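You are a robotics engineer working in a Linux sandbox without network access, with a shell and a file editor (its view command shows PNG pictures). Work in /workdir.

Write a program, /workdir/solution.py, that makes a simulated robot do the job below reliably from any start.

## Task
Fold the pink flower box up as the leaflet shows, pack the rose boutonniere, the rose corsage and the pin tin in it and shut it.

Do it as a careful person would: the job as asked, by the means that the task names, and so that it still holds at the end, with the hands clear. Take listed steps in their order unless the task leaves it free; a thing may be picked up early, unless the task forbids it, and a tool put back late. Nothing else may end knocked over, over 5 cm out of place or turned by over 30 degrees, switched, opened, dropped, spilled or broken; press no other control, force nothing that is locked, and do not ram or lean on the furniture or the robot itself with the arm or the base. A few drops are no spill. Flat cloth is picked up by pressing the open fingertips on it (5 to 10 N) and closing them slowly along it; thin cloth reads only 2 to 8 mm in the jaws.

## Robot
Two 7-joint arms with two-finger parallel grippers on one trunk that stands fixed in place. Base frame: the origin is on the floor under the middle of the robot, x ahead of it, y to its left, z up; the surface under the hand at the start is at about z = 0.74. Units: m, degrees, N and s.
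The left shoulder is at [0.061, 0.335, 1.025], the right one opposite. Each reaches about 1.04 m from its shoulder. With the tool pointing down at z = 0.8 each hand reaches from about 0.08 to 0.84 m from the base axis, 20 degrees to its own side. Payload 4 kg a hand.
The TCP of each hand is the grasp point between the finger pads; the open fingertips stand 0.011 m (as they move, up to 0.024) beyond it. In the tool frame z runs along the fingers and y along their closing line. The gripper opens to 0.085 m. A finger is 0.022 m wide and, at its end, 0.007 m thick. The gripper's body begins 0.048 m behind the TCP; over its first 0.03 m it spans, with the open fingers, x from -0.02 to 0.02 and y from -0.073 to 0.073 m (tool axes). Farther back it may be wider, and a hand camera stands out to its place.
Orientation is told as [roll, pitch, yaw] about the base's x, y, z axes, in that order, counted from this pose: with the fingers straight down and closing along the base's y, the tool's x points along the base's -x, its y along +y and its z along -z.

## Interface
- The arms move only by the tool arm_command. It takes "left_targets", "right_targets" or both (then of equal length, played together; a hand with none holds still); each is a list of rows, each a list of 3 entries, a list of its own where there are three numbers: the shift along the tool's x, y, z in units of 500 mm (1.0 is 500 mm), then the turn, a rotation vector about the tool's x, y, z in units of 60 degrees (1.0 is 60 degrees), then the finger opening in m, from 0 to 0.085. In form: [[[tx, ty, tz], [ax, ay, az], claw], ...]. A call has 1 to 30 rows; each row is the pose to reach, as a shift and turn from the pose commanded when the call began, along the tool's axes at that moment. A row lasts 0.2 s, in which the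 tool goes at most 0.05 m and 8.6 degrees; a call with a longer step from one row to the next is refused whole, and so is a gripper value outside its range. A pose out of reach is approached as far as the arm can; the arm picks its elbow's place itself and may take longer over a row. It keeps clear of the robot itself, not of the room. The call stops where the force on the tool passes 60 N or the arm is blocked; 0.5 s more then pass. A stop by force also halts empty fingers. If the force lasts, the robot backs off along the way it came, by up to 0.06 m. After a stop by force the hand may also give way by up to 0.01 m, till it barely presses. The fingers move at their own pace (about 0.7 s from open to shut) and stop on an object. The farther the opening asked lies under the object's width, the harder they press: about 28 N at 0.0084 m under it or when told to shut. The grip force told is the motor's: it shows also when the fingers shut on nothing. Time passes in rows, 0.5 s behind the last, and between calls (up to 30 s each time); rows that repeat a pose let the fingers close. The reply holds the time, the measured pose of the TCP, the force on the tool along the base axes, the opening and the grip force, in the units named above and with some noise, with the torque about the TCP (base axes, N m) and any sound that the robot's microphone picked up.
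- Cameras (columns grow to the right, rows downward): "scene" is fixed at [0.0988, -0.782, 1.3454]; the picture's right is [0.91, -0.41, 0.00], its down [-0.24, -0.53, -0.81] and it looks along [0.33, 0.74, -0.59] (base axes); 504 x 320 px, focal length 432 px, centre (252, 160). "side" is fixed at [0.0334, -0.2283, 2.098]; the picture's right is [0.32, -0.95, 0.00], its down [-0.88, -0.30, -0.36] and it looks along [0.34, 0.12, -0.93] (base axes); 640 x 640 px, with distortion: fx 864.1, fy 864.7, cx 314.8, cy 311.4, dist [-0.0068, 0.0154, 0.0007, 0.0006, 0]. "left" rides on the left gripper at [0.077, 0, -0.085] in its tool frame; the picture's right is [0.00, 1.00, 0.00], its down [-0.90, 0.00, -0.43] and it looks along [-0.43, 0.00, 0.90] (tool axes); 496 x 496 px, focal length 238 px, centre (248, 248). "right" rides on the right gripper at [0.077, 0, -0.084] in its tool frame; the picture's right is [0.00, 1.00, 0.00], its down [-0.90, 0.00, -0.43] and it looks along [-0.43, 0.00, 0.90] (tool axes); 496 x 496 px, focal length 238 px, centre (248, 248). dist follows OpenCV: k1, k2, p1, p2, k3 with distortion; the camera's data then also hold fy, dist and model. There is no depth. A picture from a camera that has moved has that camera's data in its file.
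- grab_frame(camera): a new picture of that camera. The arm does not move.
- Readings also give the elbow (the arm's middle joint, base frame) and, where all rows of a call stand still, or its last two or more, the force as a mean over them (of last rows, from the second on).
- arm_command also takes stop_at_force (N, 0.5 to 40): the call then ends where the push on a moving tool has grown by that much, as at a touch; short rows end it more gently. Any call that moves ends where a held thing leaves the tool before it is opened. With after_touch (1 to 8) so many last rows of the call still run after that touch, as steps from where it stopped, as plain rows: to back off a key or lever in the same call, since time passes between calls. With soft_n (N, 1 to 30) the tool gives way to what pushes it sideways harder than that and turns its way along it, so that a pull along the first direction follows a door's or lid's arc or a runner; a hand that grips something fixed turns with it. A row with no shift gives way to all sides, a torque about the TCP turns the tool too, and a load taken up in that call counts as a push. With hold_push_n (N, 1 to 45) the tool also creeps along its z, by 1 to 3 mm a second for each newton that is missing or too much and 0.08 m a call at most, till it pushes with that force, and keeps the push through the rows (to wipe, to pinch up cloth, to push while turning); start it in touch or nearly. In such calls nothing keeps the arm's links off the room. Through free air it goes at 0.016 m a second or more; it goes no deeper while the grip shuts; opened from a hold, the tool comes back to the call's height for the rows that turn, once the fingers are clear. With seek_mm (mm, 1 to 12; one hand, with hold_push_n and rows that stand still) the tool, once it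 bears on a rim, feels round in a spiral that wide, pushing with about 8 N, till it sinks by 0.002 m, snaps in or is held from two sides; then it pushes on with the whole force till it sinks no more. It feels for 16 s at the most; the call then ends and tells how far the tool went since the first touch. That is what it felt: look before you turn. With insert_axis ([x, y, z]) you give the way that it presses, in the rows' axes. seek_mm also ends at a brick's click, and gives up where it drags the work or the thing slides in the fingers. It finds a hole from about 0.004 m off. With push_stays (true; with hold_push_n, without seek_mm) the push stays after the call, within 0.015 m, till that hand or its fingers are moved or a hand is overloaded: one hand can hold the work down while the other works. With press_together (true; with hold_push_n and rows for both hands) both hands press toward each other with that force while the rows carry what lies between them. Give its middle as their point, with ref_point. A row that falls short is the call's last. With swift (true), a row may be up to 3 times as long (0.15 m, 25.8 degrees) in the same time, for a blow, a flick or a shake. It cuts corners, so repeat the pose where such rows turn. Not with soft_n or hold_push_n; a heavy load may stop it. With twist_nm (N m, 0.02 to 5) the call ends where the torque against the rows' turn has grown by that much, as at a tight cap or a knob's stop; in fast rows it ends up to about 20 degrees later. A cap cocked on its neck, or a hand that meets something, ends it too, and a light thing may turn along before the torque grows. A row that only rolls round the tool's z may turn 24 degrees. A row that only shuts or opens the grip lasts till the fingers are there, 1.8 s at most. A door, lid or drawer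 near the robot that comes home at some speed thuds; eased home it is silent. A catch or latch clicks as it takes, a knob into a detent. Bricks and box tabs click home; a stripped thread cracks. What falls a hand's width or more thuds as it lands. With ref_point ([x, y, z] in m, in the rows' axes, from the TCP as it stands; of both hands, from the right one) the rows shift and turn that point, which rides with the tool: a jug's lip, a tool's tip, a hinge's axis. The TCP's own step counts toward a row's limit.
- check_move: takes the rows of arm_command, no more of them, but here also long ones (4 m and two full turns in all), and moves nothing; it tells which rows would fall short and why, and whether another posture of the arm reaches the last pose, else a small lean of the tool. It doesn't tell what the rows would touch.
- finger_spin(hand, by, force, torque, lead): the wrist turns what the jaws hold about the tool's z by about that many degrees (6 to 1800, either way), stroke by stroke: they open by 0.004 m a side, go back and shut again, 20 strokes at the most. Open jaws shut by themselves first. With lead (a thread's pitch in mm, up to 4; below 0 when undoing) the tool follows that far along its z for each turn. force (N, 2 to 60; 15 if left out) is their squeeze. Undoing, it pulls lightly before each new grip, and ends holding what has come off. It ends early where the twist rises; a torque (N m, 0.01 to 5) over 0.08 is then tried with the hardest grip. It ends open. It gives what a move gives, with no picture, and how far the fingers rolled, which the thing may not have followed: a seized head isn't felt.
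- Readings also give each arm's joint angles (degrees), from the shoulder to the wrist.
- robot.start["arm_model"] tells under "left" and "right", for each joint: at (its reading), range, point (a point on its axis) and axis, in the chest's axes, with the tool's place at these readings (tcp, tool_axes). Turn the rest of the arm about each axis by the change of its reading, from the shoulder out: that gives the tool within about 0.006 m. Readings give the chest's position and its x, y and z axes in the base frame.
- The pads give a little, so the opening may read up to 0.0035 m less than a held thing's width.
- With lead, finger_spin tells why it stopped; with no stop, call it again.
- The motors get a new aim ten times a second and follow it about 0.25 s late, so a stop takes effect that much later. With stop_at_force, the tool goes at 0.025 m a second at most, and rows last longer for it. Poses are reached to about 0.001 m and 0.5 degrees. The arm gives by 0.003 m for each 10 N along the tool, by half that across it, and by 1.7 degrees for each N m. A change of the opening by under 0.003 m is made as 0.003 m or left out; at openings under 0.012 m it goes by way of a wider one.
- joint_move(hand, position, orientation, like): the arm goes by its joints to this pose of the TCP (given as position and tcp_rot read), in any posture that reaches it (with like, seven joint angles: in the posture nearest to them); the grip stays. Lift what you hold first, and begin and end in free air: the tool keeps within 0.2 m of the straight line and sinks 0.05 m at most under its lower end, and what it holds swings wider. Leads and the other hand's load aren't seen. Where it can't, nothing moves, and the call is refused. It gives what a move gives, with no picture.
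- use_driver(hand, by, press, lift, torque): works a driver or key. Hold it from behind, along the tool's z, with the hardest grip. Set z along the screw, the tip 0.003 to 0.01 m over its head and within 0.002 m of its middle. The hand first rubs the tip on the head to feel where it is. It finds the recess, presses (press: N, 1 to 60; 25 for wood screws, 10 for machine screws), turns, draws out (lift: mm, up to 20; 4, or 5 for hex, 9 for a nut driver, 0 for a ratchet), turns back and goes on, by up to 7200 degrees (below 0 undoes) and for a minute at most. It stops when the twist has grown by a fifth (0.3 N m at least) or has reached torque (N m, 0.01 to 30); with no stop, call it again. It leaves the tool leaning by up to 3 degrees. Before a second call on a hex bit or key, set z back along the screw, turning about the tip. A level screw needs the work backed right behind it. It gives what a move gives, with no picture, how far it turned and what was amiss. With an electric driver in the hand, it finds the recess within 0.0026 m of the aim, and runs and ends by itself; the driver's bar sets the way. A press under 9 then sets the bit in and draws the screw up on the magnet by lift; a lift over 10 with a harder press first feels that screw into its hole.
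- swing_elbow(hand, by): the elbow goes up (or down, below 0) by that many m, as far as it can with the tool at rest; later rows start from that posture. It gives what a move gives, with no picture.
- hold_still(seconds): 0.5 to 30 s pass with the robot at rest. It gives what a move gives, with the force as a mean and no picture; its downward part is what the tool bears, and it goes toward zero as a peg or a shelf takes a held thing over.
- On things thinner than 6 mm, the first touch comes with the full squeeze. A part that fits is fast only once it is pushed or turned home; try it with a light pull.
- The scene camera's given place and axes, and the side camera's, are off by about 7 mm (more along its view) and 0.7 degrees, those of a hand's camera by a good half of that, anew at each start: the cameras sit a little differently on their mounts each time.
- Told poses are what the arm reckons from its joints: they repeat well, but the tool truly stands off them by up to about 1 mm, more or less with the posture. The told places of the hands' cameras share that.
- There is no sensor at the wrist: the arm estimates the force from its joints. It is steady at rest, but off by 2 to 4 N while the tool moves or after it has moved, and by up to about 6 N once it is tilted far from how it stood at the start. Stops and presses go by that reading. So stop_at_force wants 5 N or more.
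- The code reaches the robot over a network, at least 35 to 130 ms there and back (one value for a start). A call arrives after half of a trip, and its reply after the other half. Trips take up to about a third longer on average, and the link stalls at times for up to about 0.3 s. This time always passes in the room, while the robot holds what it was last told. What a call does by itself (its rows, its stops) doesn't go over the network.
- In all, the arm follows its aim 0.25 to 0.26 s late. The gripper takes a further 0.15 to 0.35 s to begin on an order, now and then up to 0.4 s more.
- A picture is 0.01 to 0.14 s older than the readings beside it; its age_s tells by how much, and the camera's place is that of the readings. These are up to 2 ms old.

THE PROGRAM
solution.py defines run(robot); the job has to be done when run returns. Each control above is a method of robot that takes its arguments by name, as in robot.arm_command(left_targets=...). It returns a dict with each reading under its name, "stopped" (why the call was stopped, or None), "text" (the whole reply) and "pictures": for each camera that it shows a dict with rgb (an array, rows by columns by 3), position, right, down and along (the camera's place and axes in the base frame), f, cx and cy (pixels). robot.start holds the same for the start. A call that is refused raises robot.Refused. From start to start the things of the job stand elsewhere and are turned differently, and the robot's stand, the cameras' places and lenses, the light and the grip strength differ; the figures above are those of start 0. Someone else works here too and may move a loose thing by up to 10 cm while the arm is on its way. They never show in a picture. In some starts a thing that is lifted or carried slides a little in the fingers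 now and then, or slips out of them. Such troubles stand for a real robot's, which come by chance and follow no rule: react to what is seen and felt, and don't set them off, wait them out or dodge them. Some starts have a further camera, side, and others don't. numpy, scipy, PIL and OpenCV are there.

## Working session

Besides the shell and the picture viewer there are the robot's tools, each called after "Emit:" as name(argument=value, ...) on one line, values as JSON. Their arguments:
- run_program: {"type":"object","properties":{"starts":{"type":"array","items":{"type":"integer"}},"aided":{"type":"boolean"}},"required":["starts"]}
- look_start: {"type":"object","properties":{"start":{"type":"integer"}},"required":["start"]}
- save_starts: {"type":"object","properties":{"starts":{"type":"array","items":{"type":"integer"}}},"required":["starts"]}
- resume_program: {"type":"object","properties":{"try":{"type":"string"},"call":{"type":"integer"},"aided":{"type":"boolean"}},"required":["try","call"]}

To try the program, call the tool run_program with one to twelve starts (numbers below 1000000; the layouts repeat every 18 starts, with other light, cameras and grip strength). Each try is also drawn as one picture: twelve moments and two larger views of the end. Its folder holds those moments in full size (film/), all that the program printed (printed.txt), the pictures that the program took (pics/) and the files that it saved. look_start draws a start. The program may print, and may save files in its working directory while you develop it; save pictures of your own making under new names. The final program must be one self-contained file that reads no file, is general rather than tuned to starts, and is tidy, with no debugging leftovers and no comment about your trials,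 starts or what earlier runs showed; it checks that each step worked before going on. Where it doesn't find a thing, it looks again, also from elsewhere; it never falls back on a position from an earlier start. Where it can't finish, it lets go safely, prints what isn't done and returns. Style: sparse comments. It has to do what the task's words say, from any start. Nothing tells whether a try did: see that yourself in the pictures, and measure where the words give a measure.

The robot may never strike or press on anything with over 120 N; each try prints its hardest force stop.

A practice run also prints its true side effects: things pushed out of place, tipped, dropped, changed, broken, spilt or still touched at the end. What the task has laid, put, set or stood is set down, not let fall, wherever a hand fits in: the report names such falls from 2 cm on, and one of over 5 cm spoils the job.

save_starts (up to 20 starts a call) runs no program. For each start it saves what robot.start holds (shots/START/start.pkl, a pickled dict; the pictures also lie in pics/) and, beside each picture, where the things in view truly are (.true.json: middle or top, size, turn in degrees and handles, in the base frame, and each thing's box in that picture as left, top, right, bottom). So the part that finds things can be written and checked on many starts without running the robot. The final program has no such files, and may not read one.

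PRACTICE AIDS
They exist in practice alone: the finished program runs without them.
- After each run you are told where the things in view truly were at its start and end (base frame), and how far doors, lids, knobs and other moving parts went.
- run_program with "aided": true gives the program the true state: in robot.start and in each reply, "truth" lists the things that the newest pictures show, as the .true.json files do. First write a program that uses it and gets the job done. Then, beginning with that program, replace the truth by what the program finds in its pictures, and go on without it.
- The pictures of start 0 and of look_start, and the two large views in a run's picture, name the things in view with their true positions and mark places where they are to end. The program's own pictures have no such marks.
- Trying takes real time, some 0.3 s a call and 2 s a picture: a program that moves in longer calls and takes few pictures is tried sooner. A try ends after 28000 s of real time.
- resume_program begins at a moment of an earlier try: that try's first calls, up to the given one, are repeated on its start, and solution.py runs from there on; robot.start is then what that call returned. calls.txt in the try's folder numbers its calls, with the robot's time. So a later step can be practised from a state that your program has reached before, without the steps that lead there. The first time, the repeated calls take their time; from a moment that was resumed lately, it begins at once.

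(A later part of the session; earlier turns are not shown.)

Emit:
run_program(starts=[1,2,3,5,7,12], aided=true)

```text
start 1: the program ran to its end; ended at 1074 s after 567 calls; force stops 0; side effects: none; picture: runs/061_start1/film.png
truly, at the start (base frame, m): pink flower box middle [0.556, 0.029, 0.741], turned -14.0 degrees; rose boutonniere middle [0.534, -0.244, 0.753], turned -16.0 degrees; pink flower box inside top [0.557, 0.031, 0.743], turned -14.0 degrees; rose corsage middle [0.67, 0.513, 0.755], turned -107.0 degrees; pin tin middle [0.437, -0.273, 0.75], turned -149.0 degrees; pink flower box left lid wing middle [0.509, 0.268, 0.741], turned to 0.0 degrees (shut 90.0, open 0.0); pink flower box left back ear middle [0.471, 0.162, 0.741], turned to 0.0 degrees (shut 90.0, open 0.0); pink flower box lid middle [0.609, 0.239, 0.741], turned to 0.0 degrees (shut 90.0, open 0.0); pink flower box back wall middle [0.583, 0.137, 0.741], turned to -0.0 degrees (shut 90.0, open 0.0); pink flower box lid flap middle [0.634, 0.337, 0.741], turned to 0.0 degrees (shut 90.0, open 0.0); pink flower box left side middle [0.444, 0.058, 0.741], turned to -0.0 degrees (shut 90.0, open 0.0); pink flower box inner wall middle [0.514, -0.141, 0.741], turned to -0.0 degrees (shut 90.0, open 0.0); pink flower box wall top middle [0.521, -0.11, 0.741], turned to -0.0 degrees (shut 90.0, open 0.0); pink flower box left front ear middle [0.418, -0.047, 0.741], turned to -0.0 degrees (shut 90.0, open 0.0); pink flower box front wall middle [0.529, -0.078, 0.741], turned to -0.0 degrees (shut 90.0, open 0.0); pink flower box right lid wing middle [0.711, 0.217, 0.741], turned to 0.0 degrees (shut 90.0, open 0.0)
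truly, at the end (base frame, m): pink flower box middle [0.438, -0.503, 0.741], turned -4.0 degrees; rose boutonniere middle [0.459, -0.527, 0.756], turned -2.0 degrees; pink flower box inside top [0.438, -0.501, 0.743], turned -4.0 degrees; rose corsage middle [0.436, -0.553, 0.758], turned 178.0 degrees; pin tin middle [0.436, -0.496, 0.753], turned -24.0 degrees; pink flower box lid flap middle [0.45, -0.328, 0.934], turned to 76.3 degrees (shut 90.0, open 0.0); pink flower box left lid wing middle [0.362, -0.357, 0.863], turned to 78.3 degrees (shut 90.0, open 0.0); pink flower box lid middle [0.449, -0.345, 0.85], turned to 18.5 degrees (shut 90.0, open 0.0); pink flower box right lid wing middle [0.531, -0.369, 0.863], turned to 85.8 degrees (shut 90.0, open 0.0); pink flower box left back ear middle [0.386, -0.418, 0.771], turned to 85.6 degrees (shut 90.0, open 0.0); pink flower box back wall middle [0.445, -0.4, 0.762], turned to 44.2 degrees (shut 90.0, open 0.0); pink flower box right back ear middle [0.501, -0.426, 0.771], turned to 85.6 degrees (shut 90.0, open 0.0); pink flower box wall top middle [0.433, -0.581, 0.8], turned to 82.9 degrees (shut 90.0, open 0.0); pink flower box left side middle [0.351, -0.497, 0.771], turned to 88.9 degrees (shut 90.0, open 0.0); pink flower box right side middle [0.525, -0.509, 0.771], turned to 88.9 degrees (shut 90.0, open 0.0); pink flower box inner wall middle [0.433, -0.577, 0.772], turned to 96.3 degrees (shut 90.0, open 0.0)
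truly, parts that move: pink flower box left lid wing turns from 90 (shut) to 0 (open) degrees: 0 at the start, 0 to 140.3 on the way, 78.3 at the end; pink flower box left back ear turns from 90 (shut) to 0 (open) degrees: 0 at the start, -73.2 to 146.8 on the way, 85.6 at the end; pink flower box lid turns from 90 (shut) to 0 (open) degrees: 0 at the start, -0.3 to 38.3 on the way, 18.5 at the end; pink flower box back wall turns from 90 (shut) to 0 (open) degrees: -0 at the start, -0 to 90.9 on the way, 44.2 at the end; pink flower box lid flap turns from 90 (shut) to 0 (open) degrees: 0 at the start, 0 to 110.8 on the way, 76.3 at the end; pink flower box left side turns from 90 (shut) to 0 (open) degrees: -0 at the start, -0 to 159.5 on the way, 88.9 at the end; pink flower box inner wall turns from 90 (shut) to 0 (open) degrees: -0 at the start, -0 to 108.7 on the way, 96.3 at the end; pink flower box wall top turns from 90 (shut) to 0 (open) degrees: -0 at the start, -0 to 98.1 on the way, 82.9 at the end
#377    items bout [18.  3. 16.] t3 cors [179. 520.  15.] t0 in [ -15. -276.   10.] t0
#408    items bout [18.  3. 16.] t3 cors [  0. -37.  18.] t0 in [ -15. -276.   10.] t0
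#438    items bout [18.  3. 16.] t3 cors [  0. -37.  18.] t0 in [-0. 50. 13.] t0
#463 Trouble in shutting the lid: the lid hasn't stayed shut
#491 Trouble in shutting the lid: the lid hasn't stayed shut
#527 Trouble in shutting the lid: the lid hasn't stayed shut
#567 Trouble in shutting the lid: the lid hasn't stayed shut
#567    items bout [  23. -148.   16.] t3 cors [   2. -176.   18.] t0 in [  -2. -119.   13.] t0
#567 Not done: shutting the lid

start 2: the program ran to its end; ended at 913 s after 511 calls; force stops 0; side effects: none; picture: runs/061_start2/film.png
truly, at the start (base frame, m): pink flower box middle [0.525, 0.008, 0.741], turned -142.0 degrees; rose boutonniere middle [0.529, -0.336, 0.753], turned 21.0 degrees; pink flower box inside top [0.526, 0.006, 0.743], turned -142.0 degrees; rose corsage middle [0.582, 0.376, 0.755], turned -154.0 degrees; pin tin middle [0.44, -0.34, 0.75], turned 4.0 degrees; pink flower box left front ear middle [0.55, 0.163, 0.741], turned to -0.0 degrees (shut 90.0, open 0.0); pink flower box wall top middle [0.437, 0.121, 0.741], turned to -0.0 degrees (shut 90.0, open 0.0); pink flower box front wall middle [0.457, 0.095, 0.741], turned to -0.0 degrees (shut 90.0, open 0.0); pink flower box inner wall middle [0.417, 0.146, 0.741], turned to -0.0 degrees (shut 90.0, open 0.0); pink flower box left side middle [0.616, 0.079, 0.741], turned to -0.0 degrees (shut 90.0, open 0.0); pink flower box right lid wing middle [0.577, -0.23, 0.741], turned to 0.0 degrees (shut 90.0, open 0.0); pink flower box right back ear middle [0.5, -0.148, 0.741], turned to 0.0 degrees (shut 90.0, open 0.0); pink flower box right front ear middle [0.367, 0.022, 0.741], turned to -0.0 degrees (shut 90.0, open 0.0); pink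 flower box right side middle [0.433, -0.063, 0.741], turned to -0.0 degrees (shut 90.0, open 0.0); pink flower box lid middle [0.658, -0.163, 0.741], turned to 0.0 degrees (shut 90.0, open 0.0); pink flower box left back ear middle [0.682, -0.006, 0.741], turned to 0.0 degrees (shut 90.0, open 0.0)
truly, at the end (base frame, m): pink flower box middle [0.448, 0.343, 0.741], turned -178.0 degrees; rose boutonniere middle [0.466, 0.367, 0.756], turned -1.0 degrees; pink flower box inside top [0.448, 0.341, 0.743], turned -178.0 degrees; rose corsage middle [0.445, 0.394, 0.758], turned -175.0 degrees; pin tin middle [0.442, 0.337, 0.753], turned 120.0 degrees; pink flower box lid flap middle [0.454, 0.166, 0.932], turned to 79.0 degrees (shut 90.0, open 0.0); pink flower box wall top middle [0.445, 0.422, 0.8], turned to 82.3 degrees (shut 90.0, open 0.0); pink flower box right lid wing middle [0.366, 0.198, 0.863], turned to 79.3 degrees (shut 90.0, open 0.0); pink flower box left lid wing middle [0.536, 0.204, 0.863], turned to 85.9 degrees (shut 90.0, open 0.0); pink flower box lid middle [0.453, 0.183, 0.849], turned to 17.6 degrees (shut 90.0, open 0.0); pink flower box inner wall middle [0.445, 0.418, 0.772], turned to 97.0 degrees (shut 90.0, open 0.0); pink flower box front wall middle [0.445, 0.425, 0.771], turned to 89.6 degrees (shut 90.0, open 0.0); pink flower box right front ear middle [0.387, 0.42, 0.771], turned to 89.6 degrees (shut 90.0, open 0.0); pink flower box left front ear middle [0.502, 0.424, 0.771], turned to 89.6 degrees (shut 90.0, open 0.0); pink flower box right side middle [0.361, 0.34, 0.771], turned to 88.9 degrees (shut 90.0, open 0.0); pink flower box left side middle [0.534, 0.346, 0.771], turned to 89.5 degrees (shut 90.0, open 0.0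)
truly, parts that move: pink flower box left front ear turns from 90 (shut) to 0 (open) degrees: -0 at the start, -70.3 to 143.7 on the way, 89.6 at the end; pink flower box wall top turns from 90 (shut) to 0 (open) degrees: -0 at the start, -0 to 98.3 on the way, 82.3 at the end; pink flower box front wall turns from 90 (shut) to 0 (open) degrees: -0 at the start, -0 to 90.5 on the way, 89.6 at the end; pink flower box inner wall turns from 90 (shut) to 0 (open) degrees: -0 at the start, -0 to 109.7 on the way, 97 at the end; pink flower box left side turns from 90 (shut) to 0 (open) degrees: -0 at the start, -0 to 158.6 on the way, 89.5 at the end; pink flower box right lid wing turns from 90 (shut) to 0 (open) degrees: 0 at the start, 0 to 139.1 on the way, 79.3 at the end; pink flower box right back ear turns from 90 (shut) to 0 (open) degrees: 0 at the start, -74 to 145.3 on the way, 85.7 at the end; pink flower box right front ear turns from 90 (shut) to 0 (open) degrees: -0 at the start, -74.1 to 143.6 on the way, 89.6 at the end
#373    items bout [19.  2. 16.] t3 cors [ 138. -288.   15.] t0 in [-27. 423.  10.] t0
#404    items bout [20.  2. 16.] t3 cors [  2. -37.  18.] t1 in [-27. 422.  10.] t0
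#434    items bout [20.  2. 16.] t3 cors [  2. -37.  18.] t1 in [-1. 43. 13.] t0
#459 Trouble in shutting the lid: the lid hasn't stayed shut
#475 Trouble in shutting the lid: the box isn't seen where it should be
#483 Trouble in shutting the lid: the box isn't seen where it should be
#511 Trouble in shutting the lid: the lid hasn't stayed shut
#511    items bout [  19. -151.   16.] t3 cors [  -1. -178.   18.] t1 in [  -5. -122.   13.] t0
#511 Not done: shutting the lid

start 3: the program ran to its end; ended at 857 s after 458 calls; force stops 0; side effects: corsage broken; picture: runs/061_start3/film.png
truly, at the start (base frame, m): pink flower box middle [0.612, -0.086, 0.741], turned 3.0 degrees; rose boutonniere middle [0.614, -0.345, 0.753], turned 2.0 degrees; pink flower box inside top [0.612, -0.084, 0.743], turned 3.0 degrees; rose corsage middle [0.554, 0.343, 0.755], turned -42.0 degrees; pin tin middle [0.463, -0.372, 0.75], turned -98.0 degrees; pink flower box left lid wing middle [0.496, 0.127, 0.741], turned to 0.0 degrees (shut 90.0, open 0.0); pink flower box lid middle [0.6, 0.13, 0.741], turned to 0.0 degrees (shut 90.0, open 0.0); pink flower box lid flap middle [0.595, 0.231, 0.741], turned to 0.0 degrees (shut 90.0, open 0.0); pink flower box left back ear middle [0.491, 0.015, 0.741], turned to 0.0 degrees (shut 90.0, open 0.0); pink flower box back wall middle [0.606, 0.025, 0.741], turned to -0.0 degrees (shut 90.0, open 0.0); pink flower box right lid wing middle [0.704, 0.139, 0.741], turned to 0.0 degrees (shut 90.0, open 0.0); pink flower box right back ear middle [0.722, 0.028, 0.741], turned to 0.0 degrees (shut 90.0, open 0.0); pink flower box left side middle [0.497, -0.092, 0.741], turned to -0.0 degrees (shut 90.0, open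 0.0); pink flower box left front ear middle [0.503, -0.2, 0.741], turned to -0.0 degrees (shut 90.0, open 0.0); pink flower box inner wall middle [0.622, -0.261, 0.741], turned to -0.0 degrees (shut 90.0, open 0.0); pink flower box wall top middle [0.62, -0.229, 0.741], turned to -0.0 degrees (shut 90.0, open 0.0)
truly, at the end (base frame, m): pink flower box middle [0.455, -0.06, 0.741], turned -2.0 degrees; rose boutonniere middle [0.472, -0.058, 0.756], turned -1.0 degrees; pink flower box inside top [0.456, -0.058, 0.743], turned -2.0 degrees; rose corsage middle [0.458, -0.096, 0.758], turned -176.0 degrees; pin tin middle [0.457, -0.01, 0.753], turned 23.0 degrees; pink flower box wall top middle [0.453, -0.138, 0.8], turned to 81.2 degrees (shut 90.0, open 0.0); pink flower box front wall middle [0.453, -0.142, 0.771], turned to 89.6 degrees (shut 90.0, open 0.0); pink flower box lid flap middle [0.453, -0.13, 0.776], turned to 88.0 degrees (shut 90.0, open 0.0); pink flower box left front ear middle [0.396, -0.136, 0.771], turned to 89.6 degrees (shut 90.0, open 0.0); pink flower box inner wall middle [0.453, -0.134, 0.772], turned to 98.0 degrees (shut 90.0, open 0.0); pink flower box back wall middle [0.458, 0.023, 0.771], turned to 87.8 degrees (shut 90.0, open 0.0); pink flower box left back ear middle [0.401, 0.02, 0.771], turned to 89.5 degrees (shut 90.0, open 0.0); pink flower box right front ear middle [0.51, -0.14, 0.771], turned to 89.6 degrees (shut 90.0, open 0.0); pink flower box right back ear middle [0.515, 0.017, 0.771], turned to 89.5 degrees (shut 90.0, open 0.0)
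truly, parts that move: pink flower box left lid wing turns from 90 (shut) to 0 (open) degrees: 0 at the start, 0 to 145.3 on the way, 88.2 at the end; pink flower box lid turns from 90 (shut) to 0 (open) degrees: 0 at the start, -0.2 to 91.8 on the way, 91.8 at the end; pink flower box lid flap turns from 90 (shut) to 0 (open) degrees: 0 at the start, 0 to 119 on the way, 88 at the end; pink flower box left back ear turns from 90 (shut) to 0 (open) degrees: 0 at the start, -73.7 to 144.4 on the way, 89.5 at the end; pink flower box back wall turns from 90 (shut) to 0 (open) degrees: -0 at the start, -0.1 to 90.4 on the way, 87.8 at the end; pink flower box right lid wing turns from 90 (shut) to 0 (open) degrees: 0 at the start, 0 to 144.8 on the way, 88.2 at the end; pink flower box right back ear turns from 90 (shut) to 0 (open) degrees: 0 at the start, -68.6 to 143.5 on the way, 89.5 at the end; pink flower box left side turns from 90 (shut) to 0 (open) degrees: -0 at the start, -0 to 159.7 on the way, 89.6 at the end
#370    items bout [17.  2. 16.] t3 cors [ 88. 402.  15.] t0 in [  18. -315.   10.] t0
#403    items bout [17.  2. 16.] t3 cors [  4. -36.  18.] t0 in [  17. -315.   10.] t0
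#433    items bout [17.  2. 16.] t3 cors [  4. -36.  18.] t0 in [-0. 51. 13.] t0
#458    items bout [17. -1. 16.] t3 cors [  4. -39.  18.] t0 in [ 1. 47. 13.] t0
#458 The box is folded, packed and shut.

start 5: the program ran to its end; ended at 865 s after 486 calls; force stops 0; side effects: none; picture: runs/061_start5/film.png
truly, at the start (base frame, m): pink flower box middle [0.374, 0.155, 0.741], turned -166.0 degrees; rose boutonniere middle [0.636, -0.195, 0.753], turned -22.0 degrees; pink flower box inside top [0.374, 0.154, 0.743], turned -166.0 degrees; rose corsage middle [0.452, 0.417, 0.755], turned 20.0 degrees; pin tin middle [0.405, -0.307, 0.75], turned -27.0 degrees; pink flower box lid flap middle [0.451, -0.152, 0.741], turned to 0.0 degrees (shut 90.0, open 0.0); pink flower box left front ear middle [0.46, 0.288, 0.741], turned to -0.0 degrees (shut 90.0, open 0.0); pink flower box lid middle [0.426, -0.055, 0.741], turned to 0.0 degrees (shut 90.0, open 0.0); pink flower box left lid wing middle [0.528, -0.033, 0.741], turned to 0.0 degrees (shut 90.0, open 0.0); pink flower box left side middle [0.486, 0.183, 0.741], turned to -0.0 degrees (shut 90.0, open 0.0); pink flower box front wall middle [0.347, 0.263, 0.741], turned to -0.0 degrees (shut 90.0, open 0.0); pink flower box wall top middle [0.339, 0.294, 0.741], turned to -0.0 degrees (shut 90.0, open 0.0); pink flower box inner wall middle [0.331, 0.325, 0.741], turned to -0.0 degrees (shut 90.0, open 0.0); pink flower box right lid wing middle [0.326, -0.083, 0.741], turned to 0.0 degrees (shut 90.0, open 0.0); flower box leaflet middle [0.75, 0.205, 0.873], turned -102.0 degrees; pink flower box left back ear middle [0.512, 0.079, 0.741], turned to 0.0 degrees (shut 90.0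, open 0.0)
truly, at the end (base frame, m): pink flower box middle [0.403, 0.082, 0.741], turned 169.0 degrees; rose boutonniere middle [0.423, 0.075, 0.756], turned -11.0 degrees; pink flower box inside top [0.403, 0.08, 0.743], turned 169.0 degrees; rose corsage middle [0.412, 0.118, 0.758], turned -7.0 degrees; pin tin middle [0.396, 0.037, 0.753], turned 138.0 degrees; pink flower box wall top middle [0.418, 0.159, 0.8], turned to 82.4 degrees (shut 90.0, open 0.0); pink flower box left back ear middle [0.444, -0.006, 0.771], turned to 89.5 degrees (shut 90.0, open 0.0); pink flower box right front ear middle [0.362, 0.17, 0.771], turned to 89.6 degrees (shut 90.0, open 0.0); pink flower box front wall middle [0.419, 0.162, 0.771], turned to 89.6 degrees (shut 90.0, open 0.0); pink flower box lid flap middle [0.416, 0.151, 0.776], turned to 88.0 degrees (shut 90.0, open 0.0); pink flower box inner wall middle [0.417, 0.155, 0.772], turned to 96.8 degrees (shut 90.0, open 0.0); pink flower box back wall middle [0.387, 0.001, 0.771], turned to 87.8 degrees (shut 90.0, open 0.0); pink flower box left front ear middle [0.474, 0.148, 0.771], turned to 89.6 degrees (shut 90.0, open 0.0); pink flower box right back ear middle [0.332, 0.016, 0.771], turned to 89.5 degrees (shut 90.0, open 0.0); pink flower box lid middle [0.402, 0.075, 0.8], turned to 91.8 degrees (shut 90.0, open 0.0)
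truly, parts that move: pink flower box lid flap turns from 90 (shut) to 0 (open) degrees: 0 at the start, 0 to 117.7 on the way, 88 at the end; pink flower box left front ear turns from 90 (shut) to 0 (open) degrees: -0 at the start, -70.5 to 143.9 on the way, 89.6 at the end; pink flower box lid turns from 90 (shut) to 0 (open) degrees: 0 at the start, -0.3 to 91.8 on the way, 91.8 at the end; pink flower box left lid wing turns from 90 (shut) to 0 (open) degrees: 0 at the start, 0 to 145.9 on the way, 88.1 at the end; pink flower box left side turns from 90 (shut) to 0 (open) degrees: -0 at the start, -0 to 158.7 on the way, 89.3 at the end; pink flower box front wall turns from 90 (shut) to 0 (open) degrees: -0 at the start, -0.1 to 90.4 on the way, 89.6 at the end; pink flower box wall top turns from 90 (shut) to 0 (open) degrees: -0 at the start, -0 to 97.9 on the way, 82.4 at the end; pink flower box inner wall turns from 90 (shut) to 0 (open) degrees: -0 at the start, -1 to 108.7 on the way, 96.8 at the end
#367    items bout [19.  3. 16.] t3 cors [ -22. -340.   15.] t0 in [ 79. 378.  10.] t0
#398    items bout [19.  3. 16.] t3 cors [ -1. -37.  18.] t0 in [ 79. 378.  10.] t0
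#423 Trouble in packing the pin tin: stopped in row 5 (right hand): the held thing left the tool; the commanded pose is now the measure
#461    items bout [19.  3. 16.] t3 cors [ -1. -37.  18.] t0 in [ 0. 45. 13.] t0
#486    items bout [19.  0. 16.] t3 cors [  0. -40.  18.] t0 in [ 1. 43. 13.] t0
#486 The box is folded, packed and shut.

start 7: the program ran to its end; ended at 820 s after 462 calls; force stops 0; side effects: none; picture: runs/061_start7/film.png
truly, at the start (base frame, m): pink flower box middle [0.395, -0.091, 0.741], turned -32.0 degrees; rose boutonniere middle [0.52, -0.277, 0.753], turned -28.0 degrees; pink flower box inside top [0.396, -0.089, 0.743], turned -32.0 degrees; rose corsage middle [0.495, 0.359, 0.755], turned 99.0 degrees; pin tin middle [0.37, -0.368, 0.75], turned -1.0 degrees; pink flower box lid middle [0.509, 0.093, 0.741], turned to 0.0 degrees (shut 90.0, open 0.0); pink flower box right lid wing middle [0.6, 0.04, 0.741], turned to 0.0 degrees (shut 90.0, open 0.0); pink flower box lid flap middle [0.563, 0.178, 0.741], turned to 0.0 degrees (shut 90.0, open 0.0); pink flower box back wall middle [0.453, 0.003, 0.741], turned to -0.0 degrees (shut 90.0, open 0.0); pink flower box left lid wing middle [0.423, 0.151, 0.741], turned to 0.0 degrees (shut 90.0, open 0.0); pink flower box right back ear middle [0.55, -0.061, 0.741], turned to 0.0 degrees (shut 90.0, open 0.0); pink flower box right front ear middle [0.435, -0.243, 0.741], turned to -0.0 degrees (shut 90.0, open 0.0); pink flower box left back ear middle [0.354, 0.062, 0.741], turned to 0.0 degrees (shut 90.0, open 0.0); pink flower box right side middle [0.493, -0.152, 0.741], turned to -0.0 degrees (shut 90.0, open 0.0); flower box leaflet middle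 [0.761, -0.109, 0.873], turned -107.0 degrees; pink flower box wall top middle [0.319, -0.212, 0.741], turned to -0.0 degrees (shut 90.0, open 0.0)
truly, at the end (base frame, m): pink flower box middle [0.426, -0.04, 0.741], turned -1.0 degrees; rose boutonniere middle [0.444, -0.037, 0.756], turned -1.0 degrees; pink flower box inside top [0.427, -0.038, 0.743], turned -1.0 degrees; rose corsage middle [0.424, -0.081, 0.758], turned 2.0 degrees; pin tin middle [0.428, 0.011, 0.753], turned 118.0 degrees; pink flower box wall top middle [0.425, -0.119, 0.8], turned to 81.6 degrees (shut 90.0, open 0.0); pink flower box back wall middle [0.428, 0.043, 0.771], turned to 87.8 degrees (shut 90.0, open 0.0); pink flower box front wall middle [0.425, -0.122, 0.771], turned to 89.6 degrees (shut 90.0, open 0.0); pink flower box lid flap middle [0.425, -0.11, 0.776], turned to 88.0 degrees (shut 90.0, open 0.0); pink flower box inner wall middle [0.425, -0.115, 0.772], turned to 97.6 degrees (shut 90.0, open 0.0); pink flower box left back ear middle [0.371, 0.04, 0.771], turned to 89.5 degrees (shut 90.0, open 0.0); pink flower box right front ear middle [0.482, -0.12, 0.771], turned to 89.6 degrees (shut 90.0, open 0.0); pink flower box left front ear middle [0.367, -0.117, 0.771], turned to 89.6 degrees (shut 90.0, open 0.0); pink flower box right back ear middle [0.486, 0.037, 0.771], turned to 89.5 degrees (shut 90.0, open 0.0); pink flower box lid middle [0.427, -0.033, 0.8], turned to 91.8 degrees (shut 90.0, open 0.0)
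truly, parts that move: pink flower box lid turns from 90 (shut) to 0 (open) degrees: 0 at the start, -0.4 to 91.8 on the way, 91.8 at the end; pink flower box right lid wing turns from 90 (shut) to 0 (open) degrees: 0 at the start, 0 to 145.6 on the way, 88.1 at the end; pink flower box lid flap turns from 90 (shut) to 0 (open) degrees: 0 at the start, 0 to 115.7 on the way, 88 at the end; pink flower box back wall turns from 90 (shut) to 0 (open) degrees: -0 at the start, -0 to 90.4 on the way, 87.8 at the end; pink flower box left lid wing turns from 90 (shut) to 0 (open) degrees: 0 at the start, 0 to 146.9 on the way, 88.2 at the end; pink flower box right back ear turns from 90 (shut) to 0 (open) degrees: 0 at the start, -68.3 to 143.7 on the way, 89.5 at the end; pink flower box right front ear turns from 90 (shut) to 0 (open) degrees: -0 at the start, -68.3 to 144.6 on the way, 89.6 at the end; pink flower box left back ear turns from 90 (shut) to 0 (open) degrees: 0 at the start, -74.4 to 143.6 on the way, 89.5 at the end
#373    items bout [19.  3. 16.] t3 cors [ 59. 400.  15.] t0 in [ -46. -330.   10.] t0
#403    items bout [19.  3. 16.] t3 cors [ -0. -42.  18.] t0 in [ -46. -330.   10.] t0
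#437    items bout [17.  3. 16.] t3 cors [ -2. -41.  18.] t0 in [ 1. 51. 13.] t0
#462    items bout [19.  3. 16.] t3 cors [  0. -42.  18.] t0 in [ 2. 50. 13.] t0
#462 The box is folded, packed and shut.

start 12: the program ran to its end; ended at 885 s after 484 calls; force stops 0; side effects: none; picture: runs/061_start12/film.png
truly, at the start (base frame, m): pink flower box middle [0.418, 0.051, 0.741], turned 161.0 degrees; rose boutonniere middle [0.586, -0.239, 0.753], turned -26.0 degrees; pink flower box inside top [0.417, 0.049, 0.743], turned 161.0 degrees; rose corsage middle [0.457, 0.427, 0.755], turned -67.0 degrees; pin tin middle [0.352, -0.442, 0.75], turned -124.0 degrees; pink flower box front wall middle [0.454, 0.155, 0.741], turned to -0.0 degrees (shut 90.0, open 0.0); pink flower box wall top middle [0.465, 0.186, 0.741], turned to -0.0 degrees (shut 90.0, open 0.0); pink flower box inner wall middle [0.475, 0.216, 0.741], turned to -0.0 degrees (shut 90.0, open 0.0); pink flower box right front ear middle [0.344, 0.19, 0.741], turned to -0.0 degrees (shut 90.0, open 0.0); pink flower box left lid wing middle [0.444, -0.191, 0.741], turned to 0.0 degrees (shut 90.0, open 0.0); pink flower box left front ear middle [0.562, 0.114, 0.741], turned to -0.0 degrees (shut 90.0, open 0.0); pink flower box right side middle [0.308, 0.089, 0.741], turned to -0.0 degrees (shut 90.0, open 0.0); pink flower box left side middle [0.527, 0.013, 0.741], turned to -0.0 degrees (shut 90.0, open 0.0); pink flower box lid flap middle [0.313, -0.249, 0.741], turned to 0.0 degrees (shut 90.0, open 0.0); pink flower box lid middle [0.346, -0.153, 0.741], turned to 0.0 degrees (shut 90.0, open 0.0); pink flower box back wall middle [0.381, -0.054, 0.741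], turned to -0.0 degrees (shut 90.0, open 0.0)
truly, at the end (base frame, m): pink flower box middle [0.437, 0.078, 0.741], turned 171.0 degrees; rose boutonniere middle [0.454, 0.074, 0.756], turned -9.0 degrees; pink flower box inside top [0.437, 0.076, 0.743], turned 171.0 degrees; rose corsage middle [0.445, 0.117, 0.758], turned 175.0 degrees; pin tin middle [0.429, 0.034, 0.753], turned -4.0 degrees; pink flower box wall top middle [0.449, 0.156, 0.8], turned to 81.2 degrees (shut 90.0, open 0.0); pink flower box right front ear middle [0.393, 0.164, 0.771], turned to 89.6 degrees (shut 90.0, open 0.0); pink flower box front wall middle [0.45, 0.159, 0.771], turned to 89.6 degrees (shut 90.0, open 0.0); pink flower box back wall middle [0.424, -0.004, 0.771], turned to 87.8 degrees (shut 90.0, open 0.0); pink flower box left back ear middle [0.481, -0.008, 0.771], turned to 89.5 degrees (shut 90.0, open 0.0); pink flower box lid flap middle [0.448, 0.147, 0.776], turned to 88.0 degrees (shut 90.0, open 0.0); pink flower box inner wall middle [0.448, 0.152, 0.772], turned to 98.1 degrees (shut 90.0, open 0.0); pink flower box right back ear middle [0.368, 0.009, 0.771], turned to 89.5 degrees (shut 90.0, open 0.0); pink flower box left front ear middle [0.506, 0.147, 0.771], turned to 89.6 degrees (shut 90.0, open 0.0); pink flower box lid middle [0.436, 0.071, 0.8], turned to 91.8 degrees (shut 90.0, open 0.0)
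truly, parts that move: pink flower box front wall turns from 90 (shut) to 0 (open) degrees: -0 at the start, -0 to 90.5 on the way, 89.6 at the end; pink flower box wall top turns from 90 (shut) to 0 (open) degrees: -0 at the start, -0 to 98.2 on the way, 81.2 at the end; pink flower box inner wall turns from 90 (shut) to 0 (open) degrees: -0 at the start, -0 to 109.4 on the way, 98.1 at the end; pink flower box right front ear turns from 90 (shut) to 0 (open) degrees: -0 at the start, -74.1 to 145.4 on the way, 89.6 at the end; pink flower box left lid wing turns from 90 (shut) to 0 (open) degrees: 0 at the start, 0 to 147.2 on the way, 88.2 at the end; pink flower box left front ear turns from 90 (shut) to 0 (open) degrees: -0 at the start, -69.8 to 144.5 on the way, 89.6 at the end; pink flower box right side turns from 90 (shut) to 0 (open) degrees: -0 at the start, -0 to 159.8 on the way, 89.9 at the end; pink flower box left side turns from 90 (shut) to 0 (open) degrees: -0 at the start, -0 to 158.5 on the way, 89.4 at the end
#398    items bout [18.  2. 16.] t3 cors [ -34. -351.   15.] t0 in [ -2. 524.  10.] t0
#429    items bout [18.  1. 16.] t3 cors [  3. -40.  18.] t1 in [ -2. 524.  10.] t0
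#459    items bout [18.  1. 16.] t3 cors [  3. -40.  18.] t1 in [ 0. 46. 13.] t0
#484    items bout [19. -2. 16.] t3 cors [  3. -43.  18.] t0 in [ 0. 42. 13.] t0
#484 The box is folded, packed and shut.
```

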